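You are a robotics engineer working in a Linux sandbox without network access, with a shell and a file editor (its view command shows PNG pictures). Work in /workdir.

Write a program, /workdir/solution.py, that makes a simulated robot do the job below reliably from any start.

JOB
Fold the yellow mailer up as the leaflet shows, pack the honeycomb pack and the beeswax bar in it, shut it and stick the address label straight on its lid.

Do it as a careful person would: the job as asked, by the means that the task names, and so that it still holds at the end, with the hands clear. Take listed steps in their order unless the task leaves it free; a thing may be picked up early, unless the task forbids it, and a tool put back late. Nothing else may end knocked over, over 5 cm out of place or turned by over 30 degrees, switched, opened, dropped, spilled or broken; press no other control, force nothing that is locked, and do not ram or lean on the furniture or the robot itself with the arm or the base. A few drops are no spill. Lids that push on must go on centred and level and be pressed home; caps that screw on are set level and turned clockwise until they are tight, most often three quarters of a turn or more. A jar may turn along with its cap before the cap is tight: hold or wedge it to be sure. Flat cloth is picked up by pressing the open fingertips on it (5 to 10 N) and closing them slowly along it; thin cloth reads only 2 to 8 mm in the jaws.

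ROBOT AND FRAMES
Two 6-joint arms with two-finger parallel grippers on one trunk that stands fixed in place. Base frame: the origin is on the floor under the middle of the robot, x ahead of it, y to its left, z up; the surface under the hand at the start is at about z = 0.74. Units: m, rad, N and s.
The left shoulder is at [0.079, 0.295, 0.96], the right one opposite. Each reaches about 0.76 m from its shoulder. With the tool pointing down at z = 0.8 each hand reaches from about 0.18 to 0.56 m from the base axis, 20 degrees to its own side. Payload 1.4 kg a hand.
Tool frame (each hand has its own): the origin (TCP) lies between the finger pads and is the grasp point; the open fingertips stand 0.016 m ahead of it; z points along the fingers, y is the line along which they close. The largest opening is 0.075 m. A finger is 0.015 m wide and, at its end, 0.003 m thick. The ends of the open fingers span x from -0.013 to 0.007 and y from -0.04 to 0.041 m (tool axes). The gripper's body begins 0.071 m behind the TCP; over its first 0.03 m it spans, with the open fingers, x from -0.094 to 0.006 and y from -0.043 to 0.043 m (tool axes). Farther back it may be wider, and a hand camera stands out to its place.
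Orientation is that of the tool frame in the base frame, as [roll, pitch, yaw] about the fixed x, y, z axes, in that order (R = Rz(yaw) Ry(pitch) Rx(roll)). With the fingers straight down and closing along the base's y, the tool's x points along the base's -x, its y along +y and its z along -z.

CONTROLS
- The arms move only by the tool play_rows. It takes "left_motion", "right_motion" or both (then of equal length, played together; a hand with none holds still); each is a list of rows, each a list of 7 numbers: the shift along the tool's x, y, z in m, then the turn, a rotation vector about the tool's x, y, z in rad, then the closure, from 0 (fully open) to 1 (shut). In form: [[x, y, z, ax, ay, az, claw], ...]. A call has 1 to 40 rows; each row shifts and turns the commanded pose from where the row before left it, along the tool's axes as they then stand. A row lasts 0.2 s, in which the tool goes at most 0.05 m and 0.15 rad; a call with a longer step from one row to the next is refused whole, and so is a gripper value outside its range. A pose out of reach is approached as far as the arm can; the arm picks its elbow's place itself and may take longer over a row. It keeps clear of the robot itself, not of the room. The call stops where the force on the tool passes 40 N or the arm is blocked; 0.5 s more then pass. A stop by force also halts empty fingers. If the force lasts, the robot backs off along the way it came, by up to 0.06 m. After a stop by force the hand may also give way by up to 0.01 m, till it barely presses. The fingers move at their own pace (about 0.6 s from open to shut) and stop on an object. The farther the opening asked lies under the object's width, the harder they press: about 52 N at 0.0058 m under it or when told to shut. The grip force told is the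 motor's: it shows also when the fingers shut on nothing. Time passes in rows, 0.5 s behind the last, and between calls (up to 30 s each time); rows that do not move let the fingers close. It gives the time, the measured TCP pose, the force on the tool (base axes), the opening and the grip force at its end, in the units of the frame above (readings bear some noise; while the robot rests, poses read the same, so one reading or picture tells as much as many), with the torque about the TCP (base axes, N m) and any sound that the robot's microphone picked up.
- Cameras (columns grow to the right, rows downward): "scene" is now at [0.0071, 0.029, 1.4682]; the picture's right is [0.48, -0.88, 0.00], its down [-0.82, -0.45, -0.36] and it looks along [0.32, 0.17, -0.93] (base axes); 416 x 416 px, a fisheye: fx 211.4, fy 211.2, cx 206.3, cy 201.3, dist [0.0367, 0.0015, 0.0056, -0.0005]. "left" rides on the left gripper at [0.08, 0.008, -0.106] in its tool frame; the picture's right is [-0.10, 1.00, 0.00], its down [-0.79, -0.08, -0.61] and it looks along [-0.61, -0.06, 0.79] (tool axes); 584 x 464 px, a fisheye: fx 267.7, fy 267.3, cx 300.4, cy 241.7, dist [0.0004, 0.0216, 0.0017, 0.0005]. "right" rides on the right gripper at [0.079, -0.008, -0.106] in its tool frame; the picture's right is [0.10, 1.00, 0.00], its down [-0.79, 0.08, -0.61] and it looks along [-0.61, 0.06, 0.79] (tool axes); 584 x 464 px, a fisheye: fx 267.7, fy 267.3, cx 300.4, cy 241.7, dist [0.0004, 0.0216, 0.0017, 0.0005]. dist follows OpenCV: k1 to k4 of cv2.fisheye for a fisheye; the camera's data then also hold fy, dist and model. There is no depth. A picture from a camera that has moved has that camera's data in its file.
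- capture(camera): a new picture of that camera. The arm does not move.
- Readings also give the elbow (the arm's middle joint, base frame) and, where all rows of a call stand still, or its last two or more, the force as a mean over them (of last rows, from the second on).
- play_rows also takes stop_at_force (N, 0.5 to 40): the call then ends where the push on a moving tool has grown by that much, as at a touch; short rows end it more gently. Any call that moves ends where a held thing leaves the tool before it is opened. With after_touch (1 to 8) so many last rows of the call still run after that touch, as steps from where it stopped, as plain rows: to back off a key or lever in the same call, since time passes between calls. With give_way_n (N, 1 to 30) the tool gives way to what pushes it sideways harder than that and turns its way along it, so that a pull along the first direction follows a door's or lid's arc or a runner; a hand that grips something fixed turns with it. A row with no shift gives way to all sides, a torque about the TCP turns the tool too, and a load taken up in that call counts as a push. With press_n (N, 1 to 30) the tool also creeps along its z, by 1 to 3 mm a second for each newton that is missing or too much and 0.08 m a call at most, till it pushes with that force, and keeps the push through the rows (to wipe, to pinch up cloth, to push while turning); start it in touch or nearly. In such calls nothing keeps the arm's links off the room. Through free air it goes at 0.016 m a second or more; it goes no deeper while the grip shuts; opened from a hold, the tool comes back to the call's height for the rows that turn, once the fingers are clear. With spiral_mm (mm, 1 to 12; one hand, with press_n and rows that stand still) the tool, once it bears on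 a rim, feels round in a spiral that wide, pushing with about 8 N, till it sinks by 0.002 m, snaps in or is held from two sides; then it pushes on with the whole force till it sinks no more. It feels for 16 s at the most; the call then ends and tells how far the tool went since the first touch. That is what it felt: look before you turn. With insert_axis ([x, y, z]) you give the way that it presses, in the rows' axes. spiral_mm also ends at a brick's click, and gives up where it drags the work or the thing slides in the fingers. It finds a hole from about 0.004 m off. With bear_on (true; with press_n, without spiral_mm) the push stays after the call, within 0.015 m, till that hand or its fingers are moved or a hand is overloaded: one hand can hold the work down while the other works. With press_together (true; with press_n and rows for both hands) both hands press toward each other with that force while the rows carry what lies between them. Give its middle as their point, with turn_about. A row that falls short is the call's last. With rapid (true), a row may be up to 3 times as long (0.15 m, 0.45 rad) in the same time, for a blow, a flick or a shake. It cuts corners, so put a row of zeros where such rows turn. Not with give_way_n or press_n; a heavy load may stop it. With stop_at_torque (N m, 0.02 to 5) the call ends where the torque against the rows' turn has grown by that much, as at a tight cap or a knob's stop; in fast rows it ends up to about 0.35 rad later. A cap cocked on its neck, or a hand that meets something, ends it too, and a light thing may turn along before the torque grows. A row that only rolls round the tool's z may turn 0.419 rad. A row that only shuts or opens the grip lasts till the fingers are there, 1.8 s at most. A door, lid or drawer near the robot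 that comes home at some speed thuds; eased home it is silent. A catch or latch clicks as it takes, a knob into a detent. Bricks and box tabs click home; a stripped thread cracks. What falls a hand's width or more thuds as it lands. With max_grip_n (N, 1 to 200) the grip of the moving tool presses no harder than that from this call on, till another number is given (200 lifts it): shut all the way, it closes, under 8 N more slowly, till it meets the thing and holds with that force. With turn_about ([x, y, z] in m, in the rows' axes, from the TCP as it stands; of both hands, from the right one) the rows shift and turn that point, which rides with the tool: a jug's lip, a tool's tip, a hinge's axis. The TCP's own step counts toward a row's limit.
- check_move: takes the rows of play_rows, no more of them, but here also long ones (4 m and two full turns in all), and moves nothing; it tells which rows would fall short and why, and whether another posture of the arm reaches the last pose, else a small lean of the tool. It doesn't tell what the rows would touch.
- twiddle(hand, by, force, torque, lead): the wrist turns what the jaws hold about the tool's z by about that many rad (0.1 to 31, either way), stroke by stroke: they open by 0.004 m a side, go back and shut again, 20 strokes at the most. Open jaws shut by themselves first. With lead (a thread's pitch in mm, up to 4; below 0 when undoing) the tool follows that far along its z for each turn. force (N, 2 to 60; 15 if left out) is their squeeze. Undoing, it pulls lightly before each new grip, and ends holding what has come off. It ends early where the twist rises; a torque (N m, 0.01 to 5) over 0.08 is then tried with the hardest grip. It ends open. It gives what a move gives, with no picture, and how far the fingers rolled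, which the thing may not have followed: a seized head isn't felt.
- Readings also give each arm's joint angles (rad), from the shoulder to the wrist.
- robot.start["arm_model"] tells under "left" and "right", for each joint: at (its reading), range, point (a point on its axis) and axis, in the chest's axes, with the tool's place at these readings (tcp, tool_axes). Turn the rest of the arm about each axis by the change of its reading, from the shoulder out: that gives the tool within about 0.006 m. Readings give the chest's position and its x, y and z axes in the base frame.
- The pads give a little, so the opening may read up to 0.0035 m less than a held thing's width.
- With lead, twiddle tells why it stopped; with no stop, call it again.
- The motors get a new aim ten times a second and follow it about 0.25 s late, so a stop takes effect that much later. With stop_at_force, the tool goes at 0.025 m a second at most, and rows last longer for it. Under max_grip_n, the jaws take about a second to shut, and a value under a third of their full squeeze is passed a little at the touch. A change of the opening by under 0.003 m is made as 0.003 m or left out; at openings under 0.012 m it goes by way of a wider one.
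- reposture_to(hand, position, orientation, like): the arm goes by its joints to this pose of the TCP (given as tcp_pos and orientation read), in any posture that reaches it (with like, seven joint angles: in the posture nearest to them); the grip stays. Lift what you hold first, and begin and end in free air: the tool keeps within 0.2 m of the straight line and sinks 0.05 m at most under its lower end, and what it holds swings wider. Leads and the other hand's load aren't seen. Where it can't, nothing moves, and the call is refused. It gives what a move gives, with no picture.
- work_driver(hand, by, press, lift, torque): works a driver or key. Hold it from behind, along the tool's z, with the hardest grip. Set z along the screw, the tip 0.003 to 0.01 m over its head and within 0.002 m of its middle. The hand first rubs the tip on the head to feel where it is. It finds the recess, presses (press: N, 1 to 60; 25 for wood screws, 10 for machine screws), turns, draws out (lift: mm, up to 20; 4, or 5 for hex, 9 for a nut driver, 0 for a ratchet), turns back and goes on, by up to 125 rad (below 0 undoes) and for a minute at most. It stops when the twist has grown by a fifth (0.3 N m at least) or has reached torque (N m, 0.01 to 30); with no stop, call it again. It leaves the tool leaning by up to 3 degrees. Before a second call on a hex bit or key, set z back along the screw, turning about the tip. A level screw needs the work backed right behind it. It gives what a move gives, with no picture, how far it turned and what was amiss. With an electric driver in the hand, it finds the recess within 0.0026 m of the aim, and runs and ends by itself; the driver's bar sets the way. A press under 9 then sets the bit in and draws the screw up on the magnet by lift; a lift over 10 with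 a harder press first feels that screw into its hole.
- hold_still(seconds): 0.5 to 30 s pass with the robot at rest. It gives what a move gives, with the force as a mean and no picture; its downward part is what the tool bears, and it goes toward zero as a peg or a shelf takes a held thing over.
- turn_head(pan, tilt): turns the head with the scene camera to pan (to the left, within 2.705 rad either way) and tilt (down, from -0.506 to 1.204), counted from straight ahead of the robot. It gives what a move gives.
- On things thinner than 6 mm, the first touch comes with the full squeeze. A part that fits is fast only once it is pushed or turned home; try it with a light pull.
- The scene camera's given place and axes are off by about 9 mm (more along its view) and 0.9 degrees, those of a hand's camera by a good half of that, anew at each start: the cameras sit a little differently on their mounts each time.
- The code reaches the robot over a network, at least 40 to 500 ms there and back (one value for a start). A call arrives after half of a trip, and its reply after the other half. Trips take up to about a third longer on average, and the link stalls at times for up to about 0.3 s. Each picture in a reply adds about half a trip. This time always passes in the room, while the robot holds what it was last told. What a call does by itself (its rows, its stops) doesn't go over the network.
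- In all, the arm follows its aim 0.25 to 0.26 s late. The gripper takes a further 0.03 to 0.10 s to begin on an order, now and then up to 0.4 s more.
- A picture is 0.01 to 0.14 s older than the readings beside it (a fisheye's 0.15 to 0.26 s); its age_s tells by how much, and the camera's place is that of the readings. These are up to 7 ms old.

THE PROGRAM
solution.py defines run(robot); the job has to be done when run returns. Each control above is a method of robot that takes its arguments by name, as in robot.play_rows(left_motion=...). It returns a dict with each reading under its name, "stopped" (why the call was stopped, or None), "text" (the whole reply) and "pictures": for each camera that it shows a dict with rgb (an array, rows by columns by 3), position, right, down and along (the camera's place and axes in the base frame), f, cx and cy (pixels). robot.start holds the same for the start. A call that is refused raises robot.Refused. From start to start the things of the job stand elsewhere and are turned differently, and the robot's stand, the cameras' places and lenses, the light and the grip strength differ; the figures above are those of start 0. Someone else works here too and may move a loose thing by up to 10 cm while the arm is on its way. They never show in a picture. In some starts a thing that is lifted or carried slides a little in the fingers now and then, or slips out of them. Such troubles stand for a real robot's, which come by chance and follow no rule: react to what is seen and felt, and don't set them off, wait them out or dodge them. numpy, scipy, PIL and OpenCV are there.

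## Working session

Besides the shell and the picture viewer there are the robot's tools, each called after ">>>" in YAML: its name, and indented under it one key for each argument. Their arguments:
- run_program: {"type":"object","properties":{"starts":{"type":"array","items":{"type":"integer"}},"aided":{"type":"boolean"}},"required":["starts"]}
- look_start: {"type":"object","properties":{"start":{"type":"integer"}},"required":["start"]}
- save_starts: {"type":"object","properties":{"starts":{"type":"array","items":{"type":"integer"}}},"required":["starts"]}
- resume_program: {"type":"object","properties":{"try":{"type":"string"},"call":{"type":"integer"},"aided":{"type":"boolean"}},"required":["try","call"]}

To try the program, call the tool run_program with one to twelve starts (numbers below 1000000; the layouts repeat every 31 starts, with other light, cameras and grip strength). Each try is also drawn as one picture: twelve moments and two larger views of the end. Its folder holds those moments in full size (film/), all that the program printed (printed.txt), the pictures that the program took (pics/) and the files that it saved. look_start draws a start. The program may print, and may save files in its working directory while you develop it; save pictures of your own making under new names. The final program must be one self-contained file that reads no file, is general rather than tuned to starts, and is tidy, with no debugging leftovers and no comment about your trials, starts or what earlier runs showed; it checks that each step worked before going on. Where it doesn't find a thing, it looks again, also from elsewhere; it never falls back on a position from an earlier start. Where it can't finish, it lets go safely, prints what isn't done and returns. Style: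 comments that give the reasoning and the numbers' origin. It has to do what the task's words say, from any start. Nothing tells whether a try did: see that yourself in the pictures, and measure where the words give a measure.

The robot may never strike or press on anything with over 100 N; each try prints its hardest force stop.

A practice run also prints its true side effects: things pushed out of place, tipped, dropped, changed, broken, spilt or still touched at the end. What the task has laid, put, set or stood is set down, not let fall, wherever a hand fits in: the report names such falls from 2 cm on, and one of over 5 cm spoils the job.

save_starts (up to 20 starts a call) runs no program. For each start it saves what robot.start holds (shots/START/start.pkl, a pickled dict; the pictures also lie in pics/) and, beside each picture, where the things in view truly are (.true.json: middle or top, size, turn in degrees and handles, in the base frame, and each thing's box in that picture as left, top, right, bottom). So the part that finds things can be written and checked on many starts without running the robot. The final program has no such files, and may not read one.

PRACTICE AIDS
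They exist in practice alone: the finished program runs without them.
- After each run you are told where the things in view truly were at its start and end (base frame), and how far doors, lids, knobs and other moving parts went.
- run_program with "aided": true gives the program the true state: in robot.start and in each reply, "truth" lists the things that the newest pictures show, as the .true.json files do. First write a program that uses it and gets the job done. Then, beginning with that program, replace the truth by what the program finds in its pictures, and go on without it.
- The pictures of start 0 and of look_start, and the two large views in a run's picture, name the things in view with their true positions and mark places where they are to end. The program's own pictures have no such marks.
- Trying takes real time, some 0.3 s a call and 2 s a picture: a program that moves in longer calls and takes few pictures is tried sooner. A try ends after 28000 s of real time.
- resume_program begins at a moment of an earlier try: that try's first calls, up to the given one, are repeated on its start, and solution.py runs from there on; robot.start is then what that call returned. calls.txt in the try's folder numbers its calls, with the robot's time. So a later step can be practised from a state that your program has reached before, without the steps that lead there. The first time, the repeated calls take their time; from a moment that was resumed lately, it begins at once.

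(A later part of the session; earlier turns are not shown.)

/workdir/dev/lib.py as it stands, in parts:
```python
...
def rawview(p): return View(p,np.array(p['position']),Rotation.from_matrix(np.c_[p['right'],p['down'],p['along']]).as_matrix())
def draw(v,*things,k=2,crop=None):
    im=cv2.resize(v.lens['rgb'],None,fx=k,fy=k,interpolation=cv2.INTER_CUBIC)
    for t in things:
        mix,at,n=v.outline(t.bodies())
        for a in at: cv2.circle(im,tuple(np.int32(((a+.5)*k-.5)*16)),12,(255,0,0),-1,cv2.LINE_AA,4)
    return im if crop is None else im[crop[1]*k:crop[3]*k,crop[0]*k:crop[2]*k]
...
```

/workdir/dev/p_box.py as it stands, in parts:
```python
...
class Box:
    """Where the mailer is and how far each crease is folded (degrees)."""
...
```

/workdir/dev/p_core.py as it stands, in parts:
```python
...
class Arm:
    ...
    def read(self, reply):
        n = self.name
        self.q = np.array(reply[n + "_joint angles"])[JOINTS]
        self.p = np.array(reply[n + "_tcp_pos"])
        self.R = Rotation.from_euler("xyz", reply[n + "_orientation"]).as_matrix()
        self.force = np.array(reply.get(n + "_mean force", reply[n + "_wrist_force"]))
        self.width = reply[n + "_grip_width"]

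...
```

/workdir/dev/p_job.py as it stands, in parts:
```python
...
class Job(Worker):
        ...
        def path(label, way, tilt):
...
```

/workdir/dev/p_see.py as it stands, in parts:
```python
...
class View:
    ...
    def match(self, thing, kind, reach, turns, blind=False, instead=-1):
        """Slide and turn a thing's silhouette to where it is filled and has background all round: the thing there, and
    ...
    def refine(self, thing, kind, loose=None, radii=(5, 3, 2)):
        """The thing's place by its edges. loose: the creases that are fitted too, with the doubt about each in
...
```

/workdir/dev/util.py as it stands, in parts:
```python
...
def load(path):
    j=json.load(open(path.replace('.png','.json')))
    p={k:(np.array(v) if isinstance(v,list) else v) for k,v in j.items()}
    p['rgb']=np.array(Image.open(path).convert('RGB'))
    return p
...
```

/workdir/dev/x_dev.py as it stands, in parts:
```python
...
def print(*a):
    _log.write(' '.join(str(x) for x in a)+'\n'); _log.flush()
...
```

```bash
cd /workdir/dev; wc -l *.py; cat p_see.py
```

```text
    31 base0.py
    49 cal0.py
    13 cal1.py
    40 dry.py
     8 dry2.py
     9 dry3.py
    19 dry4.py
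    16 e.py
    79 e_label_exp.py
    18 e_main.py
    79 e_stages.py
    32 e_survey.py
    30 final.py
    72 fit0.py
    17 kfit.py
    15 kfit2.py
    13 lib.py
    12 mk.py
   127 p_box.py
   371 p_core.py
  1065 p_job.py
   112 p_plan.py
    14 p_run.py
   265 p_see.py
   372 p_work.py
    47 stubs.py
     9 t_back.py
    16 t_body.py
    40 t_cal.py
    10 t_crack.py
    13 t_crack2.py
    14 t_edge.py
    14 t_front.py
    16 t_gap.py
    14 t_gap2.py
    32 t_held.py
     7 t_held2.py
    11 t_hold.py
    10 t_in.py
    13 t_in2.py
    17 t_in3.py
    14 t_in4.py
     9 t_label.py
    14 t_label2.py
    18 t_lay.py
    33 t_lies.py
    21 t_pack.py
    22 t_pack2.py
    23 t_peel.py
    17 t_pin.py
    11 t_pitch.py
    23 t_plan.py
    25 t_reach.py
     9 t_recurl.py
    16 t_roll.py
    17 t_roll2.py
    23 t_roll3.py
    15 t_roll4.py
    16 t_self.py
    17 t_station.py
    17 t_white.py
    13 t_wing.py
    45 util.py
    89 view.py
    39 wrap.py
   154 x_dev.py
  3861 total


# ======== Seeing

# A raster over the table, on which pictures and shapes are compared: rows run along x, columns along y.
CELL = 0.0025
CORNER = np.array([0.05, -0.85])
RASTER = np.stack(np.meshgrid(np.arange(400), np.arange(680), indexing="ij"), -1) * CELL + CORNER


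def cells(xy):
    """Column and row of places on the table."""
    return ((xy - CORNER) / CELL)[..., ::-1]


def fill(shapes):
    """The cells inside some convex shapes, each given by points on the table."""
    mask = np.zeros(RASTER.shape[:2], np.uint8)
    for shape in shapes:
        cv2.fillConvexPoly(mask, cv2.convexHull(np.int32(cells(shape[:, :2]) * 16)), 1, shift=4)
    return mask > 0


def distance(mask):
    """How far each cell is from the nearest marked one."""
    return np.minimum(cv2.distanceTransform(np.uint8(~mask), cv2.DIST_L2, 5) * CELL, 9)


def grown(mask, by):
    return distance(mask) <= by


def warmth(rgb):
    """Red against blue, nearly free of the brightness. The 30 keeps dark grain from counting as a colour."""
    return (rgb[..., 0] - rgb[..., 2]) / (rgb.sum(-1) + 30)


class View:
    """A picture and the true place of its camera. Things are found by their outlines against the blue table."""

    def __init__(self, picture, p, R):
        self.lens, self.p, self.R = picture, p, R
        rgb = cv2.GaussianBlur(picture["rgb"].astype(np.float32), (0, 0), 0.7)
        # The bluest pixels are the table's; giving it one colour takes the camera's cast and brightness out.
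        # The warmth is then -0.13 for the table, -0.05 to 0 for grey and white, and 0.22 for yellow.
        warm = warmth(rgb)
        rgb *= [105, 130, 160] / np.median(rgb[warm < np.percentile(warm, 2) + 0.03], axis=0)
        warm, light = warmth(rgb), rgb.mean(-1)
        # Only white is bright in all three colours. A closing takes out the label's print, which would pass for its
        # edge.
        disc = cv2.getStructuringElement(cv2.MORPH_ELLIPSE, (7, 7))
        self.warm, self.paper = warm, cv2.morphologyEx(rgb.min(-1), cv2.MORPH_CLOSE, disc)
        table, yellow = (warm < -0.085) & (light < 190), warm > 0.1
        kinds = {"yellow": (yellow, table),
                 "pale": (~table & (light > 105), table),
                 "dark": (~table & ~yellow & (light < 125), table),
                 "white": (self.paper > 165, self.paper < 155)}
        # 1 where a pixel has the colour of that kind of thing, -1 where it has that of its background
        self.signs = {kind: np.float32(inside) - outside for kind, (inside, outside) in kinds.items()}
        # Inside the box all is yellow, but the goods are some 40 levels brighter than the shade right beside them.
        self.signs["bright"] = np.clip((light - cv2.GaussianBlur(light, (0, 0), 3.5)) / 15, -1, 1)
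        self.maps = {}

    def project(self, points):
        """Columns and rows of some points, by OpenCV's fisheye model."""
        d = (points - self.p) @ self.R
        r = np.hypot(d[..., 0], d[..., 1]) + 1e-9
        angle = np.arctan2(r, d[..., 2])
        scale = angle * np.polyval([*self.lens["dist"][::-1], 1], angle ** 2) / r
        return d[..., :2] * scale[..., None] * [self.lens["f"], self.lens["fy"]] + [self.lens["cx"], self.lens["cy"]]

    def shadow(self, points):
        """Where the rays through some points meet the table."""
        d = points - self.p
        return self.p[:2] + d[..., :2] * (TABLE - self.p[2]) / np.minimum(d[..., 2:], -0.01)

    def pixels(self, image, uv):
        return cv2.remap(image, np.float32(uv), None, cv2.INTER_LINEAR)

    def map(self, kind):
        """The signs of a kind of colour, as seen on the table's raster."""
        if kind not in self.maps:
            self.maps[kind] = self.pixels(self.signs[kind],
                                          self.project(np.dstack([RASTER, np.full(RASTER.shape[:2], TABLE)])))
        return self.maps[kind]

    def covers(self, *things):
        """The cells of the raster that some things hide from this camera."""
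        return fill(self.shadow(body) for thing in things for body in thing.bodies())

    def agreement(self, box):
        """The area of yellow less that of the table within the mailer's silhouette, in square cm."""
        return self.map("yellow")[self.covers(box)].sum() * CELL ** 2 * 1e4

    def misses(self, thing):
        """How much of the table shows well inside a thing's silhouette, in square cm. Hands in the way do not count."""
        return np.sum(self.map("yellow")[~grown(~self.covers(thing), 0.008)] < -0.5) * CELL ** 2 * 1e4

    def match(self, thing, kind, reach, turns, blind=False, instead=-1):
        """Slide and turn a thing's silhouette to where it is filled and has background all round: the thing there, and
        a score up to 1. The blind cells count as background instead (-1), or not at all (0)."""
        pad = int(reach / CELL)
        signs = np.pad(np.where(blind, np.float32(instead), self.map(kind)), pad)
        best = (-1, thing)
        for turn in turns:
            inside = self.covers(thing.at(thing.x, thing.y, thing.yaw + turn))
            if not inside.any():
                continue
            near = grown(inside, 0.012)
            col, row, width, height = cv2.boundingRect(np.uint8(near))
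            ring = near & ~inside
            template = (inside / inside.sum() - ring / ring.sum())[row:row + height, col:col + width]
            scores = cv2.matchTemplate(signs[row:row + height + 2 * pad, col:col + width + 2 * pad],
                                       np.float32(template / 2), cv2.TM_CCORR)
            _, score, _, (dy, dx) = cv2.minMaxLoc(scores)
            if score > best[0]:
                best = (score, thing.at(thing.x + (dx - pad) * CELL, thing.y + (dy - pad) * CELL, thing.yaw + turn))
        return best[1], best[0]

    def outline(self, bodies):
        """Points on the silhouette of some convex bodies, as mixtures of their corners, and the outward normals in the
        picture."""
        corners = np.vstack(bodies)
        flat, uv = self.shadow(corners), self.project(corners)
        firsts = np.cumsum([0] + [len(body) for body in bodies])
        hulls = [a + cv2.convexHull(np.float32(flat[a:b] * 1000), returnPoints=False)[:, 0]
                 for a, b in zip(firsts, firsts[1:])]
        tail, head = np.concatenate(hulls), np.concatenate([np.roll(hull, -1) for hull in hulls])
        side = (flat[head] - flat[tail]) @ [[0, -1], [1, 0]]
        side /= np.linalg.norm(side, axis=1, keepdims=True) + 1e-12
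        counts = np.minimum(np.linalg.norm(uv[head] - uv[tail], axis=1) // 3, 30).astype(int)
        edge = np.repeat(np.arange(len(tail)), counts)
        mix = np.zeros((len(edge), len(corners)))
        mix[range(len(edge)), head[edge]] = along = np.concatenate([(np.arange(n) + 0.5) / max(n, 1) for n in counts])
        mix[range(len(edge)), tail[edge]] = 1 - along
        points = mix @ corners
        # a point counts where no other body lies within three pixels of it
        pixel = np.linalg.norm(points - self.p, axis=1, keepdims=True) / self.lens["f"]
        beyond = self.shadow(points) + side[edge] * 3 * pixel
        outside = beyond @ side.T > np.sum(flat[tail] * side, 1)
        free = np.logical_or.reduceat(outside, np.cumsum([0] + [len(hull) for hull in hulls[:-1]]), axis=1).all(1)
        at = self.project(points)
        normal = (self.project(points + 1e-3 * (corners[head] - corners[tail])[edge]) - at) @ [[0, 1], [-1, 0]]
        return mix[free], at[free], (normal / np.linalg.norm(normal, axis=1, keepdims=True))[free]

    def edges(self, at, normal, kind, radius):
        """Along each normal, how far off the step from the thing's colour to its background lies, and whether there is
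        one."""
        steps = np.arange(-radius - 3, radius + 3.1, 0.5)
        uv = at[:, None] + steps[:, None] * normal[:, None]
        # shade and shadows change the warmth little; only the white label is better told by its brightness
        value, sign = self.pixels(self.paper if kind == "white" else self.warm, uv), self.pixels(self.signs[kind], uv)
        slope = (value[:, 4:-8] - value[:, 8:-4]) * (1 - 0.5 * np.abs(steps[6:-6]) / radius)
        slope *= (sign[:, 1:-11] > 0.5) & (sign[:, 11:-1] < -0.5)
        k = slope.argmax(1)
        window = value[np.arange(len(k))[:, None], k[:, None] + np.arange(13)]
        # the edge lies where a sharp step would hold the same amount of the thing's colour
        share = (window - window[:, -1:]) / np.maximum(window[:, :1] - window[:, -1:], 1e-6)
        return steps[k] + (np.clip(share, 0, 1).sum(1) - 0.5) / 2, slope.max(1) > 0

    def fit(self, make, spread, kind, radii):
        """Fit the bodies make(x) to the picture, with x expected about 0 within spread. Gives x, its information
        matrix, and the part of the outline that was found where the fit puts it."""
        spread = np.r_[spread, 0.5]
        x, H, found = np.zeros(len(spread)), np.eye(len(spread)), 0.0
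        for radius in radii:
            mix, at, normal = self.outline(make(x[:-1] * spread[:-1]))
            if len(at) == 0:
                break
            off, seen = self.edges(at, normal, kind, radius)
            # the last unknown is a bias in pixels, by which blur and shading move all edges outward
            J = [np.sum((self.project(mix @ np.vstack(make(((x + dx) * spread)[:-1]))) - at) * normal, 1) / 0.01
                 for dx in np.eye(len(x))[:-1] * 0.01]
            J = np.c_[np.transpose(J), np.full(len(at), spread[-1])][seen]
            off, step = off[seen] - x[-1] * spread[-1], np.zeros(len(x))
            # edges that lie far off the fit count less and less, since they belong to something else
            for scale in np.geomspace(radius, max(radius / 6, 0.6), 6):
                weight = 1 / (1 + ((off - J @ step) / scale) ** 2) ** 2
                H = J.T @ (J * weight[:, None]) + np.eye(len(x))
                step = np.linalg.solve(H, J.T @ (off * weight) - x)
            x, found = x + step, np.sum(np.abs(off - J @ step) < 1.5) / len(at)
        return (x * spread)[:-1], np.linalg.inv((np.linalg.inv(H) * np.outer(spread, spread))[:-1, :-1]), found

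    def refine(self, thing, kind, loose=None, radii=(5, 3, 2)):
        """The thing's place by its edges. loose: the creases that are fitted too, with the doubt about each in
        degrees."""
        loose = loose or {}
        moved = lambda x: thing.at(thing.x + x[0], thing.y + x[1], thing.yaw + x[2],
                                   **{n: thing.angles[n] + d for n, d in zip(loose, x[3:])})
        x, _, found = self.fit(lambda x: moved(x).bodies(), [0.01, 0.01, 8, *loose.values()], kind, radii)
        return moved(x), found


class Eyes:
    """Takes pictures, and learns from the flat blank where the cameras and the hands truly are."""

    # The errors to expect, from the few degrees and millimetres by which the readings are said to be off. Of an arm:
    # joint offsets, turn and shift of its foot, turn and shift of its camera. Of the head's camera: turn and shift.
    ARM = np.repeat([0.03, 0.02, 0.003, 0.008, 0.004], [6, 3, 3, 3, 3])
    HEAD = np.array([0.012, 0.012, 0.012, 0.006, 0.006, 0.009])
    # what that leaves unexplained in one picture: sag and play of the joints
    PLAY = np.repeat([0.002, 0.0007], 3)

    def __init__(self, rig):
        self.rig = rig
        self.head = np.zeros(6)
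        self.blanks, self.sights = [], []

    def place(self, camera, picture, q, err):
        """The camera's true place and axes, for given errors."""
        p = np.array(picture["position"])
        R = Rotation.from_matrix(np.c_[picture["right"], picture["down"], picture["along"]]).as_matrix()
        if camera == "scene":
            return p + R @ err[3:], R @ rot(err[:3])
        arm = self.rig.arms[camera]
        (p0, R0), (p1, R1) = arm.chain(q)[:2], arm.true_chain(q, err)[:2]
        return p1 + R1 @ (R0.T @ (p - p0) + err[15:]), R1 @ rot(err[12:15]) @ R0.T @ R

    def view(self, camera="scene"):
        """A new picture."""
        picture, arm = self.rig.robot.capture(camera=camera)["pictures"][camera], self.rig.arms.get(camera)
        q = arm.exact_q() if arm else None
        view = View(picture, *self.place(camera, picture, q, arm.err if arm else self.head))
        view.source = (camera, picture, q)
        return view

    def sight(self, view):
        """Note where a camera stands as told by the newest blank's outline, if enough of that is seen."""
        blank = self.blanks[-1]
        seen, _ = view.match(blank, "yellow", 0.04, range(-9, 10, 3))
        bodies = seen.bodies()
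        # to turn and shift the camera is to move the blank the other way
        x, H, found = view.fit(lambda x: [(body - view.p - x[3:]) @ rot(x[:3]) + view.p for body in bodies],
                               np.repeat([0.04, 0.012], 3), "yellow", (20, 12, 7, 4, 2, 2))
        if found > 0.3:
            weights = np.linalg.cholesky(np.linalg.inv(np.linalg.inv(H) * 4 + np.diag(self.PLAY ** 2))).T
            self.sights.append((view.source, len(self.blanks) - 1, seen, view.p + x[3:], rot(x[:3]) @ view.R, weights))

    def calibrate(self):
        """The errors of both arms and the head's camera, and the blank's places, that explain all sights best."""
        spread = np.r_[self.ARM, self.ARM, self.HEAD, [0.03, 0.03, 3] * len(self.blanks)]
        start = np.r_[np.zeros(42), np.ravel([(b.x, b.y, b.yaw) for b in self.blanks])]

        def misfit(x):
            v = start + x * spread
            errors, out = dict(left=v[:18], right=v[18:36], scene=v[36:42]), [x]
            for (camera, picture, q), k, seen, p, R, weights in self.sights:
                blank = Box(*v[42 + 3 * k:45 + 3 * k])
                p1, R1 = self.place(camera, picture, q, errors[camera])
                out.append(weights @ np.r_[rotvec(seen.R @ blank.R.T @ R1 @ R.T), seen.p(*blank.local(p1)) - p])
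            return np.concatenate(out)

        # the problem is nearly linear, so one Jacobian serves; reweighting keeps a bad sight from pulling
        x = (np.r_[self.rig.arms["left"].err, self.rig.arms["right"].err, self.head, start[42:]] - start) / spread
        off = misfit(x)
        J = np.transpose([(misfit(x + dx) - off) / 0.01 for dx in np.eye(len(x)) * 0.01])
        for turn in range(8):
            weight = np.r_[np.ones(len(x)),
                           np.repeat(1 / (1 + np.mean(off[len(x):].reshape(-1, 6) ** 2, 1) * (turn > 1) / 4), 6)]
            x = x - np.linalg.solve(J.T @ (J * weight[:, None]), J.T @ (off * weight))
            off = misfit(x)
        v = start + x * spread
        self.rig.arms["left"].err, self.rig.arms["right"].err, self.head = v[:18], v[18:36], v[36:42]
        self.blanks = [Box(*pose) for pose in v[42:].reshape(-1, 3)]
        self.res = off[len(v):].reshape(-1, 6)  # dev
```

```bash
cd /workdir/dev; cat p_work.py
```

```text
# ======== What all steps need

OTHER = {"left": "right", "right": "left"}
# the front edge of the robot's trunk, on which the arms stand
TRUNK = skin(block((0.1, 0.14), (-0.4, 0.4), (0.85, 0.9)), 0.015)
# Of each thing: its size in mm, the height it lies at, its kind of colour, and the side of the table where the search
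# begins.
THINGS = {"feeder": ((120, 112, 76), TABLE, "dark", -0.3), "label": ((50, 80, 0.2), TABLE + 0.0755, "white", -0.3),
          "bar": ((75, 32, 20), TABLE, "yellow", 0.3), "pack": ((84, 57, 27), TABLE, "pale", 0.3)}
GOODS = ("pack", "bar")
FLOOR = TABLE + CARD / 1000


def gap(points, tree):
    """The least distance between two sets of points, up to 4 cm."""
    return min(tree.query(points, distance_upper_bound=0.04)[0].min(), 0.04)


def near(a, b, metres, degrees, symmetry=360):
    """Whether two poses lie within some distance and angle of each other."""
    turn = (a.yaw - b.yaw + symmetry / 2) % symmetry - symmetry / 2
    return np.hypot(a.x - b.x, a.y - b.y) < metres and abs(turn) < degrees


class Room:
    """How much room a hand has, as a part of what it needs: 38 mm to the robot, 10 mm to card and things, 15 mm over
    the table."""

    def __init__(self, arm, hard, soft):
        self.arm = arm
        self.hard, self.soft = cKDTree(np.vstack([TRUNK] + hard)), cKDTree(np.vstack([TRUNK] + soft))

    def at(self, q, claw, aim=None):
        """At an aim, unlike on the way to it, the fingers' ends may come down to the table."""
        points, pose = self.arm.shape(q, claw), self.arm.aim_at(q, claw)
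        low = points[np.linalg.norm(points - pose.p, axis=1) > 0.06, 2] if aim else points[:, 2]
        # The robot stops short of an order that takes a hand too near its trunk's edge. It goes by the pose as
        # ordered, which for a hard push lies 20 mm beyond the true one.
        p, R = self.arm.order(q, aim or pose)
        ordered = (points - pose.p) @ pose.R @ R.T + p + R @ TIP
        ahead = ordered[(ordered[:, 2] < 0.89) & (np.abs(ordered[:, 1]) < 0.43), 0].min(initial=1) - self.arm.limit
        return min(gap(points, self.hard) / 0.038, gap(points, self.soft) / 0.01,
                   (low.min() - TABLE) / 0.015, ahead / 0.012)

    def best(self, choices, aims=lambda choice: choice, least=-1.0):
        """The first of the choices whose aims are all in reach and have room, else the one that has most."""
        best = (least, None)
        for choice in choices:
            room = 1.0
            for aim in aims(choice):
                q = self.arm.posture(aim)
                room = min(room, least if q is None else self.at(q, aim.claw, aim))
                if room <= best[0]:
                    break
            if room > best[0]:
                best = (room, choice)
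            if room >= 1:
                break
        if best[0] < 0.8: print("tight", self.arm.name, round(best[0], 2))  # dev
        if best[1] is None:
            raise Upset(f"the {self.arm.name} hand does not reach there")
        return best[1]


class Worker:
    """What all steps need: moving through free air, pressing, pinching, and knowing where things are."""

    def __init__(self, robot):
        self.rig = Rig(robot)
        self.arms = self.rig.arms
        self.eyes = Eyes(self.rig)
        # only the middle of the first search: the blank is looked for within 35 cm of it, turned any way
        self.box = Box(0.45, 0, 0)
        # at the last look: the angles that fitted best, and the part of its silhouette that the mailer left unfilled,
        # in square cm
        self.seeming, self.misfit = {}, 0.0
        self.things = {}
        # where each hand took up what it carries
        self.origins = {}
        self.table = None

    def room(self, hand, folds=(), beside=None, but=()):
        """The room left by the things and the card (but for those named), by the card in further states (folds),
        and by the other hand at some aims (beside)."""
        other = self.arms[OTHER[hand]]
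        beside = [other.aim] if beside is None else beside
        soft = [fold if isinstance(fold, np.ndarray) else self.box.standing(fold, but) for fold in (None, *folds)]
        soft += [thing.points() for name, thing in self.things.items() if name not in but]
        soft += [self.table.wall] if self.table else []
        return Room(self.arms[hand], [other.sweep(beside)] if beside else [], soft)

    def travel(self, hand, goal, rest=0):
        """Go through free air. Lines between postures stay in reach; detours lead over the top or round by the
        shoulder."""
        arm, room, out = self.arms[hand], self.room(hand), -SIGN[hand]
        start = arm.aim
        posture = lambda aim, q=arm.q_home: arm.solve(aim.tip(), aim.R, q)[0]
        first, last = arm.q_goal, posture(goal)
        enough = min(1, room.at(first, start.claw) * 0.9, room.at(last, goal.claw) * 0.9)
        lifts = np.array([(0, 0, 0), (0, 0, 0.06), (0, 0, 0.13),
                          (-0.05, out * 0.06, 0.08), (0, out * 0.12, 0.1), (0, 0, 0.22)])
        outs = [posture(start.but(lift), first) for lift in lifts]
        ins = [posture(goal.but(lift), last) for lift in lifts]
        middles = [[]] + [[posture(Aim([0.33, out * 0.33, TABLE + z], DOWN, 0))] for z in (0.16, 0.26)]
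        routes = [[first, a] + middle + [b, last] for a in outs for b in ins for middle in middles]
        known = {}

        def leg(a, b):
            if (id(a), id(b)) not in known:
                postures = np.linspace(a, b, int(np.abs(b - a).max() / 0.05) + 2)
                known[id(a), id(b)] = min(room.at(q, start.claw if a is first else goal.claw) for q in postures)
            return known[id(a), id(b)]

        best = (-np.inf, None)
        for route in sorted(routes, key=lambda route: np.linalg.norm(np.diff(route, axis=0), axis=1).sum()):
            least = np.inf
            for a, b in zip(route, route[1:]):
                least = min(least, leg(a, b))
                if least <= best[0]:
                    break
            else:
                best = (least, route)
                if least >= enough:
                    break
        if best[0] < enough: print("tight travel", hand, round(best[0], 2), round(enough, 2))  # dev
        # the steps stay a little under a row's limits, so that the arm keeps to the route
        path = []
        for a, b in zip(best[1], best[1][1:]):
            p, q = arm.aim_at(a, 0), arm.aim_at(b, 0)
            rows = max(np.linalg.norm(q.p - p.p) / 0.04,
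                       np.linalg.norm(rotvec(p.R.T @ q.R)) / 0.125, np.abs(b - a).max() / 0.15)
            path += [arm.aim_at(q, start.claw if a is first else goal.claw)
                     for q in np.linspace(a, b, int(np.ceil(rows - 0.02)) + 1)[1:]]
        self.rig.go(hand, *path, goal, step=0.049, turn=0.148, rest=rest)

    def touch(self, hand, aim):
        """Come down on something, and give the shift from the aim to its true height. The calibration leaves up to 5 mm
        of doubt about that. The arm yields 0.7 mm to a newton, and the hand another 0.2 mm, which the readings do not
        show."""
        arm = self.arms[hand]
        self.rig.go(hand, aim.but(UP * 0.004), aim.but(-UP * 0.004), step=0.004, rest=1)
        # in free air the reading stays within 4 N and the hand within 4 mm of its aim
        if arm.force[2] < 7 and arm.where()[2] - arm.aim.p[2] < 0.0055:
            self.rig.go(hand, aim.but(-UP * 0.008), rest=1)
        self.show("touch", hand)  # dev
        return UP * (arm.where()[2] - aim.p[2] + 0.0002 * arm.force[2])

    def press(self, hand, aim, force):
        """Touch first, then bear on: a fingertip that is loaded in the air runs sideways."""
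        self.bear(hand, aim.but(self.touch(hand, aim)), force)

    def bear(self, hand, aim, force):
        """Push down on what the fingertip touches."""
        arm = self.arms[hand]
        self.rig.go(hand, aim.but(-UP * 0.0002 * force, push=-UP * force), rest=1)
        self.show("press", hand)  # dev
        # a hand that leans bends more than is allowed for
        if arm.force[2] < 0.9 * force:
            self.rig.go(hand, arm.aim.but(push=-UP * min(2.1 * force - arm.force[2], 1.5 * force)), rest=1)
            self.show("more", hand)  # dev

    def pressing(self, hand, points):
        """Ways to press on some points with the lowest corner of the shut fingertips, upright hands first."""
        turns = [tool(rz(yaw) @ Y, rz(yaw) @ -X, lean, pitch)
                 for yaw in sorted(range(-120, 121, 20), key=lambda yaw: abs(yaw - 10 * SIGN[hand]))
                 for pitch in (0, 15, 30, 42) for lean in (0, -15, 15, -30, 30, -42, 42)]
        return [[Aim(p, R, 1, corner(R)) for p in points]
                for R in sorted(turns, key=lambda R: round(R[2, 2], 3)) if R[2, 2] < -0.63]

    def pinch(self, hand, aim, depth=0.03, shut=None):
        """Come along the fingers, and shut them on card."""
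        self.travel(hand, aim.but(-aim.R[:, 2] * depth))
        self.confirm()
        self.rig.go(hand, aim, step=0.015, max_grip_n=200)
        self.rig.go(hand, shut or aim.but(claw=1), rest=1)
        self.show("pinched", hand)  # dev
        self.check_pinch(hand)

    def check_pinch(self, hand):
        # card of 2.6 mm reads 1.3 to 2.5 mm, since the pads give
        if self.arms[hand].width < 0.0007:
            raise Upset(f"the {hand} hand has no card between its fingers")

    def let_go(self, hand, depth=0.045):
        """Open the jaws a little, and back off along the fingers."""
        aim = self.arms[hand].aim
        aim = aim.but(claw=min(aim.claw, claw(25)), push=np.zeros(3), twist=np.zeros(3))
        self.rig.go(hand, aim, rest=2, max_grip_n=200)
        self.rig.go(hand, aim.but(-aim.R[:, 2] * depth), step=0.02)

    def stow(self, *hands):
        """Let go of the card, and take the hands out of the scene camera's view of the table."""
        for hand in hands or HANDS:
            with contextlib.suppress(Upset):
                self.withdraw(hand)
            # a hand that has met something on the way backs off from there and looks for another way
            if hand in self.rig.blocked:
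                self.withdraw(hand)

    def withdraw(self, hand):
        """End a pinch or a push, and go to the side of the trunk."""
        arm, aside = self.arms[hand], Aim([0.22, -SIGN[hand] * 0.52, 0.97], rz(-SIGN[hand] * 40) @ DOWN, 1)
        blocked = hand in self.rig.blocked
        self.rig.blocked.discard(hand)
        if (blocked or arm.aim.claw == 1) and arm.width > 0.0007 and not len(arm.load):
            self.let_go(hand)
        elif blocked or arm.aim.push.any():
            slack = arm.aim.but(push=np.zeros(3))
            self.rig.go(hand, slack, slack.but(-slack.R[:, 2] * 0.01 + UP * 0.015))
        if not np.allclose(arm.aim.p, aside.p, atol=0.03):
            self.travel(hand, aside)

    def give_up(self):
        """Take back what is carried, let go, and get out of the way."""
        for hand, arm in self.arms.items():
            with contextlib.suppress(Upset, self.rig.robot.Refused):
                if len(arm.load):
                    self.travel(hand, self.origins[hand].but(UP * 0.02))
                    self.rig.go(hand, self.origins[hand], step=0.005, rest=1)
                    arm.load = Arm.load
                    self.rig.go(hand, arm.aim.but(claw=0), arm.aim.but(UP * 0.05, claw=0), step=0.01, max_grip_n=200)
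                self.stow(hand)

    def views(self):
        """Pictures of the table to search in: straight ahead, then with the head turned other ways."""
        self.stow()
        yield self.eyes.view()
        for pan, tilt in ((0.5, 1.1), (-0.5, 1.1), (0, 0.9)):
            self.rig.robot.turn_head(pan=pan, tilt=tilt)
            self.rig.wait(0.5)
            view = self.eyes.view()
            self.rig.robot.turn_head(pan=0, tilt=1.2)
            yield view

    def locate(self, view, box, *wider):
        """The mailer in a picture: where it was, or else in ever wider searches (metres, degrees). Gives it, the part
        of its outline that was found, and the creases' angles as they seem."""
        loose = {name: 8 for name, angle in box.angles.items() if angle}
        best, found = view.refine(box, "yellow", loose)
        for reach, turn in ((0.13, 35), *wider):
            other, better = view.refine(view.match(box, "yellow", reach, range(-turn, turn + 1, 5))[0],
                                        "yellow", loose, (8, 5, 3, 2))
            if better > 1.2 * found:
                best, found = other, better
            if found > 0.7:
                break
        return box.at(best.x, best.y, best.yaw), found, best.angles

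    def glance(self, view, others=(), wider=()):
        """Find the mailer, folded as is thought unless one of some other states fills its silhouette better by 5 square
        cm. Tells whether it was seen."""
        fits = [self.locate(view, self.box.at(self.box.x, self.box.y, self.box.yaw, **state), *wider)
                for state in ({}, *others)]
        gains = [view.agreement(box) + 5 * (k == 0) for k, (box, *_) in enumerate(fits)]
        box, found, seeming = fits[np.argmax(gains)]
        self.seen(view, box, found, gains)  # dev
        if found > 0.35:
            self.box, self.seeming, self.misfit = box, seeming, view.misses(box)
        return found > 0.35

    def look(self, *others):
        """Find the mailer and whatever else has been moved. Gives the picture."""
        for view in self.views():
            # the folded box looks much the same from behind, so only the flat blank is tried all the way round
            if self.glance(view, others, [(0.35, 80 if self.box.angles["back"] else 180)]):
                gone = [name for name, thing in self.things.items()
                        if thing.base == FLOOR or thing.base == TABLE and view.misses(thing) > 4]
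                for name in gone + ["label"] * ("feeder" in gone and "label" in self.things):
                    self.find(name, view)
                return view
        raise Unfinished("the mailer was not found")

    def moved(self):
        """The mailer may have been moved while a hand was on its way; the table then shows where card should be."""
        return self.eyes.view().misses(self.box) > self.misfit + 4

    def confirm(self):
        if self.moved():
            raise Upset("the mailer is not where it was")

    def besides(self, name):
        return [thing for other, thing in self.things.items() if other != name]

    def likeliest(self, name, rough, match):
        """The best match, and its score, of a thing at a rough place. One of the goods that has fallen may lie on its
        side, but that has to show clearly."""
        length, width, height = THINGS[name][0]
        lying = lambda *size: match(Thing(rough.x, rough.y, rough.yaw, size, rough.base))
        flat = lying(length, width, height)
        tipped = lying(length, height, width) if name in GOODS else flat
        self.likelies(name, flat, tipped)  # dev
        return tipped if tipped[1] > flat[1] + 0.06 else flat

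    def spot(self, view, name, reach):
        """A thing's place in one picture, or None."""
        size, base, kind, side = THINGS[name]
        known = name != "label" and grown(view.covers(self.box, *self.besides(name)), 0.004)
        last = self.things.get(name, Thing(0.45, side, 0, size, base))
        rough, _ = view.match(Thing(last.x, last.y, last.yaw, last.size, base if name in GOODS else last.base),
                              kind, reach, range(0, 180, 10), known)
        # the silhouette changes with the place, so it is drawn anew where the thing was found
        thing, score = self.likeliest(name, rough, lambda thing: view.match(thing, kind, 0.04, range(-8, 9, 4), known))
        thing, found = view.refine(thing, kind, radii=(5, 3, 2) if view.source[0] == "scene" else (12, 7, 4, 2))
        self.spotted(view, name, thing, score, found)  # dev
        # a thing in plain view scores 0.55 to 0.95, one that is partly hidden less
        return thing if score > 0.42 and found > 0.25 else None

    def boxed(self, view, name):
        """The place of one of the goods inside the open box, or None."""
        box = self.box
        if name in GOODS and box.angles["right inner"]:
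            opening = fill([view.shadow(placed(block((-86, 86), (-53, 53), [58]), box))])
            blind = ~opening | grown(view.covers(*self.besides(name)), 0.004)
            thing, score = self.likeliest(name, Thing(box.x, box.y, box.yaw, None, FLOOR),
                                          lambda thing: view.match(thing, "bright", 0.08, range(0, 180, 5), blind, 0))
            self.spotted(view, name, thing, score, -1)  # dev
            # the smooth shading of an empty floor scores up to 0.3, a sharp outline about 0.5
            return thing if score > 0.38 else None

    def find(self, name, view=None):
        """Search the box and the table for a thing, in new pictures too if need be."""
        for view in itertools.chain([view] if view else [], self.views()):
            thing = self.boxed(view, name) or self.spot(view, name, 0.4)
            if thing:
                self.things[name] = thing
                return thing
        raise Unfinished(f"the {name} was not found")

    def viewpoints(self, hand, count):
        """Postures of many kinds from which a hand's camera sees the blank in the half of its picture that the fingers
        leave free."""
        arm, room, middle, chosen = self.arms[hand], self.room(hand), self.box.p(*PIVOT), []
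        out = np.degrees(np.arctan2(*(middle - arm.point[0])[1::-1]))
        for turn, lean, pitch, back in qmc.Halton(4, seed=len(self.eyes.sights)).random(300):
            R = rz(out + 160 * turn - 80) @ tool(Y, -X, 70 * lean - 35, 45 * pitch)
            aim = Aim(middle - R @ (unit([-0.35, 0, 1]) * (0.22 + 0.11 * back) + [0.08, 0, -0.122]), R, 1)
            q = arm.posture(aim)
            if q is not None and aim.p[2] > TABLE + 0.07 and room.at(q, 1) >= 1:
                chosen.append((q, aim))
                if len(chosen) == count:
                    break
        while chosen:
            chosen.sort(key=lambda choice: np.abs(choice[0] - arm.q_goal).max())
            yield chosen.pop(0)[1]

    def calibrate(self, count):
        """The readings are some degrees off. The blank's known outline, seen from many postures, tells by how much."""
        eyes, todo, view = self.eyes, list(HANDS), self.look()
        eyes.blanks.append(self.box)
        eyes.sight(view)
        for _ in range(5):
            hand, before, first = todo[0], self.box, len(eyes.sights)
            for aim in self.viewpoints(hand, count):
                self.travel(hand, aim, rest=1)
                eyes.sight(eyes.view(hand))
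            view = self.look()
            # the pictures count only if the blank has lain still meanwhile
            if near(before, self.box, 0.004, 1) and len(eyes.sights) >= first + count // 2:
                todo.pop(0)
            else:
                del eyes.sights[first:]
                eyes.blanks.append(self.box)
            eyes.sight(view)
            if not todo:
                eyes.calibrate()
                for arm in self.arms.values():
                    arm.aim = arm.aim_at(arm.q_goal, arm.aim.claw)
                self.box = eyes.blanks[-1]
                return
        raise Unfinished("the hands' cameras did not see the blank well")
```

```bash
cd /workdir/runs/071_start1022/pics; python3 -c "
from PIL import Image
ims=[Image.open(f'{n}_scene.png').convert('RGB') for n in ['000','007','010','015','019']]
W=Image.new('RGB',(416*3,832))
for i,m in enumerate(ims): W.paste(m,(416*(i%3),416*(i//3)))
W.save('/tmp/v.png')"
```

```text
(no output)
```

View /tmp/v.png

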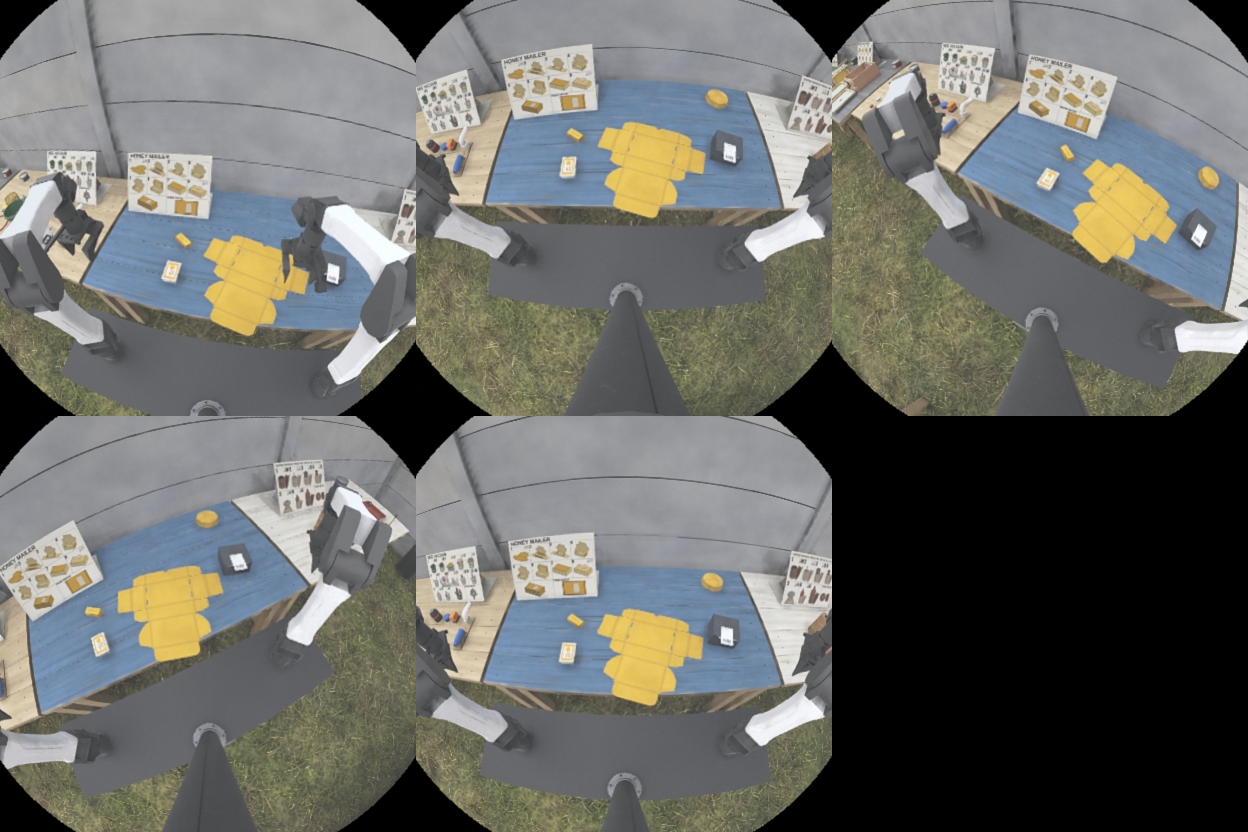

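```bash
cd /workdir/dev; cat lib.py; cat stubs.py | head -50; cat p_box.py; ls /workdir/shots | wc -l
```

```text
import pickle,json,glob,sys,time,numpy as np,cv2
from PIL import Image
for _f in('p_core.py','p_box.py','p_see.py','p_plan.py'): exec(compile(open('/workdir/dev/'+_f).read(),_f,'exec'))
from util import sheet,truth,start,load
np.set_printoptions(precision=1,suppress=True,linewidth=170)
def rawview(p): return View(p,np.array(p['position']),Rotation.from_matrix(np.c_[p['right'],p['down'],p['along']]).as_matrix())
def draw(v,*things,k=2,crop=None):
    im=cv2.resize(v.lens['rgb'],None,fx=k,fy=k,interpolation=cv2.INTER_CUBIC)
    for t in things:
        mix,at,n=v.outline(t.bodies())
        for a in at: cv2.circle(im,tuple(np.int32(((a+.5)*k-.5)*16)),12,(255,0,0),-1,cv2.LINE_AA,4)
    return im if crop is None else im[crop[1]*k:crop[3]*k,crop[0]*k:crop[2]*k]
def wrap(a,m=360): return (a+m/2)%m-m/2
import sys,os,pickle,time,io,zlib,numpy as np
sys.path.insert(0,'/workdir/dev')
from dry import *
from scipy.spatial import cKDTree
def fake(S,st):
    f=Fake(S,pickle.load(open(f'/workdir/shots/{int(st)%31}/start.pkl','rb')))
    f.r.update(left_finger_force=0,right_finger_force=0);pr=f.play_rows;f.held=0
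    def play(**k):
        o=pr(**k);o['heard']='click, click' if k.get('max_grip_n')==7 else None
        for h in S.HANDS:
            a=f.a[h]
            if o[h+'_grip_width']<1e-4 and hasattr(a,"last") and (abs(a.last.p[1])<0.5 or h=="left" and f.held): o[h+'_grip_width']=f.held if h=='left' and f.held else 0.002*f.pinched[h]
        return o
    f.play_rows=play;f.pinched=dict(left=0,right=0);return f
class V:
    source=('scene',)
    def fit(s,make,spread,*a): make(np.zeros(len(spread))); return np.zeros(len(spread)),None,1.0
    def misses(s,t): return 0
    def agreement(s,box): return box.angles['lid']
def stub(S,f):
    S.Eyes.view=lambda s,*a:V();S.Job.calibrate=lambda s,n:None
    S.Job.locate=lambda s,view,box,*a,**k:(box,1.0,box.angles);S.Job.spot=lambda s,v,n,r:s.things[n].at(s.things[n].x,s.things[n].y,s.things[n].yaw)
    def wrapm(name,before=None,after=None):
        g=getattr(S.Job,name)
        def w(s,*a,**k):
            if before: before(*a)
            o=g(s,*a,**k)
            if after: after(*a)
            return o
        setattr(S.Job,name,w)
    wrapm('take',lambda n,g:setattr(f,'held',S.THINGS[n][0][1]/1000-0.002));wrapm('put',None,lambda *a:setattr(f,'held',0))
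    S.Job.boxed=lambda s,v,n:s.things[n] if s.things[n].base==S.FLOOR else None
    def rim(s):
        R=s.box.R@S.tool(-S.X,-S.Y,30,10);a=S.Aim(s.box.p(94.5,5,60),R,1,S.corner(R));s.travel('right',a.but(S.UP*0.015));s.rig.go('right',a.but(push=-S.UP*0.01))
    S.Job.hold_rim=rim;S.Job.held=lambda s:True
    wrapm('roll',lambda h,*a:f.pinched.update({h:4}),lambda h,*a:f.pinched.update({h:0}))
    wrapm('pinch',lambda h,*a:f.pinched.update({h:1}));wrapm('let_go',lambda h,*a:f.pinched.update({h:0}))
def finish(S,job,f):
    print('time',round(f.t),'calls',f.n)
    pickle.dump(dict(rec=S.Dev.rec,err={h:a.err for h,a in job.arms.items()}),open('rec.pkl','wb'))
    worst={}
    for r in S.Dev.rec:
        P=[job.arms[h].shape(r['q'][h],1-r['w'][h]/0.075) for h in S.HANDS]
        d=min(cKDTree(P[0]).query(P[1],distance_upper_bound=.1)[0].min(),.1);t=min(cKDTree(S.TRUNK).query(np.vstack(P),distance_upper_bound=.1)[0].min(),.1)
        worst[r['tag']]=np.minimum(worst.get(r['tag'],1),[d,t])
    print('hands/trunk',' '.join(f'{k}:{v[0]*1000:.0f}/{v[1]*1000:.0f}' for k,v in worst.items()))
    print(os.popen('grep "^==\\|reach\\|tight\\|stations\\|RETRY\\|Trying\\|grip\\|nudge" log.txt | cut -c1-110 | sed "s/np.float64//g"').read().replace('\n','; '))


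# ======== The mailer's shape

# The blank as it lies flat, measured on its outline, in mm: x to its right, y toward the lid, origin in the middle of
# the floor. Each panel: its parent, a point of its crease, the way it points from there, and its outline. CARD is its
# thickness.
CARD = 2.6
PANELS = {
    "floor": (None, (0, 0), (0, 1), [(-98, -59), (98, -59), (98, 59), (-98, 59)]),
    "front": ("floor", (0, -59), (0, -1), [(-94.7, -59), (-94.7, -116.5), (94.7, -116.5), (94.7, -59)]),
    "back": ("floor", (0, 59), (0, 1), [(94.7, 59), (94.7, 117), (-94.7, 117), (-94.7, 59)]),
    "lid": ("back", (0, 117), (0, 1), [(87, 117), (87, 231.7), (-87, 231.7), (-87, 117)]),
    "tuck": ("lid", (0, 231.7), (0, 1), [(82.5, 231.7), (82.5, 262), (80, 274), (74, 281), (64, 284), (-64, 284),
                                         (-74, 281), (-80, 274), (-82.5, 262), (-82.5, 231.7)]),
}
# the panels on the right; those on the left are their mirror images
SIDE_PANELS = {
    "front ear": ("front", (94.7, -88), [(94.7, -114.8), (123, -113.2), (148.5, -100), (148.5, -62), (94.7, -62)]),
    "back ear": ("back", (94.7, 88), [(94.7, 62), (148.5, 62), (148.5, 100), (123, 113.2), (94.7, 114.8)]),
    "wing": ("lid", (87, 188),
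             [(87, 119.5), (100, 123.5), (110, 131), (122, 146), (135.5, 168), (135.5, 209), (87, 225.5)]),
    "outer": ("floor", (98, 0), [(98, -60.5), (156, -60.5), (156, 60.5), (98, 60.5)]),
    "top": ("outer", (156, 0), [(156, -56.5), (163, -56.3), (163, 56.3), (156, 56.5)]),
    "inner": ("top", (163, 0), [(163, -56.3), (218, -53.5), (218, 53.5), (163, 56.3)]),
}
SIGN = {"left": -1, "right": 1}
for _side, _s in SIGN.items():
    for _name, (_parent, _at, _outline) in SIDE_PANELS.items():
        PANELS[f"{_side} {_name}"] = (f"{_side} {_parent}" if _parent in SIDE_PANELS else _parent,
                                      (_s * _at[0], _at[1]), (_s, 0), [(_s * x, y) for x, y in _outline[::_s]])
# the corners of each panel and of the four locking tabs, and points all over each panel
SLABS = [(name, np.array([(x, y, z) for x, y in outline for z in (-CARD / 2, CARD / 2)]))
         for name, (*_, outline) in PANELS.items()]
SLABS += [(side + " inner", block((s * 218, s * 220.5), (t * 21, t * 41), (-CARD / 2, CARD / 2)))
          for side, s in SIGN.items() for t in (-1, 1)]
FACES = {name: skin([(x, y, z) for x, y in panel[3] for z in (-0.1, 0.1)], 5) for name, panel in PANELS.items()}


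class Box:
    """Where the mailer is and how far each crease is folded (degrees)."""

    def __init__(self, x, y, yaw, angles=None):
        self.x, self.y, self.yaw = x, y, yaw
        self.angles = dict.fromkeys(PANELS, 0.0) if angles is None else dict(angles)

    @property
    def R(self):
        return rz(self.yaw)

    def p(self, x, y, z):
        """A place given in the mailer's axes (mm over the table), in the base frame."""
        return np.array([self.x, self.y, TABLE]) + self.R @ np.array([x, y, z], float) / 1000

    def local(self, p):
        """The reverse of p."""
        return self.R.T @ (p - [self.x, self.y, TABLE]) * 1000

    def frames(self, angles=None):
        """For each panel the turn and shift that take the flat card's middle plane to the mailer's axes."""
        angles = {**self.angles, **(angles or {})}
        frames = {"floor": (np.eye(3), np.array([0, 0, CARD / 2]))}
        for name, (parent, at, out, _) in PANELS.items():
            if parent:
                R, t = frames[parent]
                Q, at = rot(np.array([out[1], -out[0], 0]) * np.radians(angles[name])), np.array([*at, 0])
                frames[name] = (R @ Q, t + R @ (at - Q @ at))
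        return frames

    def on(self, name, point, angles=None):
        """A point of a panel (as given on the flat blank) and the panel's axes, in the base frame."""
        R, t = self.frames(angles)[name]
        return self.p(*(R @ np.array(point, float) + t)), self.R @ R

    def at(self, x, y, yaw, **angles):
        """The same mailer elsewhere, or with some creases changed."""
        return Box(x, y, yaw, {**self.angles, **angles})

    def bodies(self):
        """The corners of each convex part, in the base frame."""
        frames, R, middle = self.frames(), self.R, self.p(0, 0, 0)
        return [(corners @ frames[name][0].T + frames[name][1]) @ R.T / 1000 + middle for name, corners in SLABS]

    def standing(self, angles=None, but=()):
        """Points on all the card that stands clear of the table."""
        points = np.vstack([FACES[name] @ R.T + t
                            for name, (R, t) in self.frames(angles).items() if name == "floor" or name not in but])
        return points[points[:, 2] > 12] @ self.R.T / 1000 + self.p(0, 0, 0)

    def spots(self):
        """Places (mailer's axes) where a fingertip can press: on card that lies flat, away from edges and from what
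        stands."""
        frames = self.frames()
        # a drawing of the blank with one pixel to a mm
        flat = np.zeros((420, 460), np.uint8)
        for name, (*_, outline) in PANELS.items():
            if frames[name][0][2, 2] > 0.99:
                cv2.fillPoly(flat, [np.int32(outline) + [230, 125]], 1)
        inside = cv2.distanceTransform(flat, cv2.DIST_L2, 5)
        spots = np.array([(x, y, CARD) for x in range(-210, 211, 15)
                          for y in range(-105, 280, 15) if inside[y + 125, x + 230] > 22])
        standing = self.standing()
        if len(standing):
            tree = cKDTree((standing - self.p(0, 0, 0)) @ self.R[:, :2] * 1000)
            spots = spots[tree.query(spots[:, :2])[0] > 70]
        return spots


class Thing:
    """A block: its middle, the way its length points, its size in mm, and the height that it lies at."""

    def __init__(self, x, y, yaw, size, base=TABLE):
        self.x, self.y, self.yaw, self.size, self.base = x, y, yaw, size, base

    def p(self, x, y, z):
        return np.array([self.x, self.y, self.base]) + rz(self.yaw) @ np.array([x, y, z], float) / 1000

    def at(self, x, y, yaw):
        return Thing(x, y, yaw, self.size, self.base)

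    def bodies(self):
        length, width, height = self.size
        corners = block((-length / 2, length / 2), (-width / 2, width / 2), (0, height))
        return [corners @ rz(self.yaw).T / 1000 + self.p(0, 0, 0)]

    def points(self):
        return skin(self.bodies()[0], 0.006)
31
```

```bash
cd /workdir/dev; cat util.py | head -45; cat > /tmp/t1.py <<'E'
import sys; sys.path.insert(0,'/workdir/dev')
exec(open('/workdir/dev/lib.py').read())
for n in ['007','010','015','019']:
    p=load(f'/workdir/runs/071_start1022/pics/{n}_scene.png'); v=rawview(p)
    box=Box(0.45,0,0)
    for reach,turn in ((0.13,35),(0.35,180)):
        m,s=v.match(box,'yellow',reach,range(-turn,turn+1,5))
        o,f=v.refine(m,'yellow',{},(8,5,3,2))
        print(n,reach,round(m.x,3),round(m.y,3),m.yaw,round(s,2),'->',round(o.x,3),round(o.y,3),round(o.yaw,1),round(f,2))
    o,f=v.refine(Box(0.51,-0.099,74),'yellow',{},(8,5,3,2));print('  truth',o.x,o.y,o.yaw,f)
    if n=='007': Image.fromarray(np.hstack([draw(v,o),cv2.resize(np.uint8(np.dstack([v.signs['yellow']]*3)*127+127),None,fx=2,fy=2)])).save('/tmp/v.png')
E
python3 /tmp/t1.py
```

```text
import json,pickle,numpy as np,cv2
from PIL import Image
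def load(path):
    j=json.load(open(path.replace('.png','.json')))
    p={k:(np.array(v) if isinstance(v,list) else v) for k,v in j.items()}
    p['rgb']=np.array(Image.open(path).convert('RGB'))
    return p
def project(p,P):
    P=np.asarray(P,float)
    d=P-p['position']
    x=d@p['right'];y=d@p['down'];z=d@p['along']
    r=np.hypot(x,y);th=np.arctan2(r,z);k=p['dist'];t2=th*th
    td=th*(1+t2*(k[0]+t2*(k[1]+t2*(k[2]+t2*k[3]))))
    s=td/np.maximum(r,1e-9)
    return np.stack([p['cx']+p['f']*x*s,p['cy']+p['fy']*y*s],-1)
def ray(p,uv):
    uv=np.asarray(uv,float)
    x=(uv[...,0]-p['cx'])/p['f'];y=(uv[...,1]-p['cy'])/p['fy']
    td=np.hypot(x,y);th=td.copy();k=p['dist']
    for _ in range(10):
        t2=th*th
        th=td/(1+t2*(k[0]+t2*(k[1]+t2*(k[2]+t2*k[3]))))
    s=np.sin(th)/np.maximum(td,1e-9)
    return (x*s)[...,None]*p['right']+(y*s)[...,None]*p['down']+np.cos(th)[...,None]*p['along']
def hit(p,uv,z):
    r=ray(p,uv);t=(z-p['position'][2])/r[...,2]
    return p['position']+r*t[...,None]
def rect(p,o,ex,ey,w,h,res):
    u,v=np.meshgrid((np.arange(w)-w/2)*res,(np.arange(h)-h/2)*res)
    P=np.array(o)+u[...,None]*np.array(ex)+v[...,None]*np.array(ey)
    m=project(p,P).astype(np.float32)
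    return cv2.remap(p['rgb'],m[...,0],m[...,1],cv2.INTER_CUBIC)
def truth(s):
    T={}
    for c in ['scene','left','right']:
        for t in json.load(open(f'/workdir/shots/{s}/pics/000_{c}.true.json'))['things']: T[t['name']]=t
    return T
def start(s): return pickle.load(open(f'/workdir/shots/{s}/start.pkl','rb'))
def sheet(ims,cols,path,scale=1):
    ims=[np.array(Image.open(m).convert('RGB')) if isinstance(m,str) else m for m in ims]
    if scale!=1: ims=[cv2.resize(m,None,fx=scale,fy=scale,interpolation=cv2.INTER_AREA if scale<1 else cv2.INTER_CUBIC) for m in ims]
    h=max(m.shape[0] for m in ims);w=max(m.shape[1] for m in ims)
    W=np.zeros((h*((len(ims)+cols-1)//cols),w*cols,3),np.uint8)
    for i,m in enumerate(ims): W[i//cols*h:i//cols*h+m.shape[0],i%cols*w:i%cols*w+m.shape[1]]=m
    Image.fromarray(W).save(path)
007 0.13 0.487 -0.13 -35 0.37 -> 0.46 -0.134 -39.4 0.25
007 0.35 0.49 -0.115 -50 0.47 -> 0.485 -0.119 -52.0 0.28
  truth 0.5380682514734626 -0.12181108785725152 73.87746066126847 0.6756756756756757
010 0.13 0.487 -0.13 -35 0.39 -> 0.466 -0.132 -38.5 0.18
010 0.35 0.492 -0.107 -50 0.48 -> 0.49 -0.111 -51.5 0.27
  truth 0.5376785520764902 -0.11656839901377937 72.96254683944336 0.75
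015 0.13 0.48 -0.13 -35 0.37 -> 0.451 -0.134 -40.1 0.21
015 0.35 0.48 -0.12 -50 0.47 -> 0.473 -0.129 -53.1 0.29
  truth 0.5277462269737189 -0.12605551131809728 73.80018819063406 0.7272727272727273
019 0.13 0.478 -0.13 -35 0.38 -> 0.454 -0.128 -40.9 0.25
019 0.35 0.487 -0.113 -50 0.48 -> 0.479 -0.123 -54.0 0.26
  truth 0.5324103604847007 -0.12017773846607076 73.18663869280438 0.7636363636363637
```

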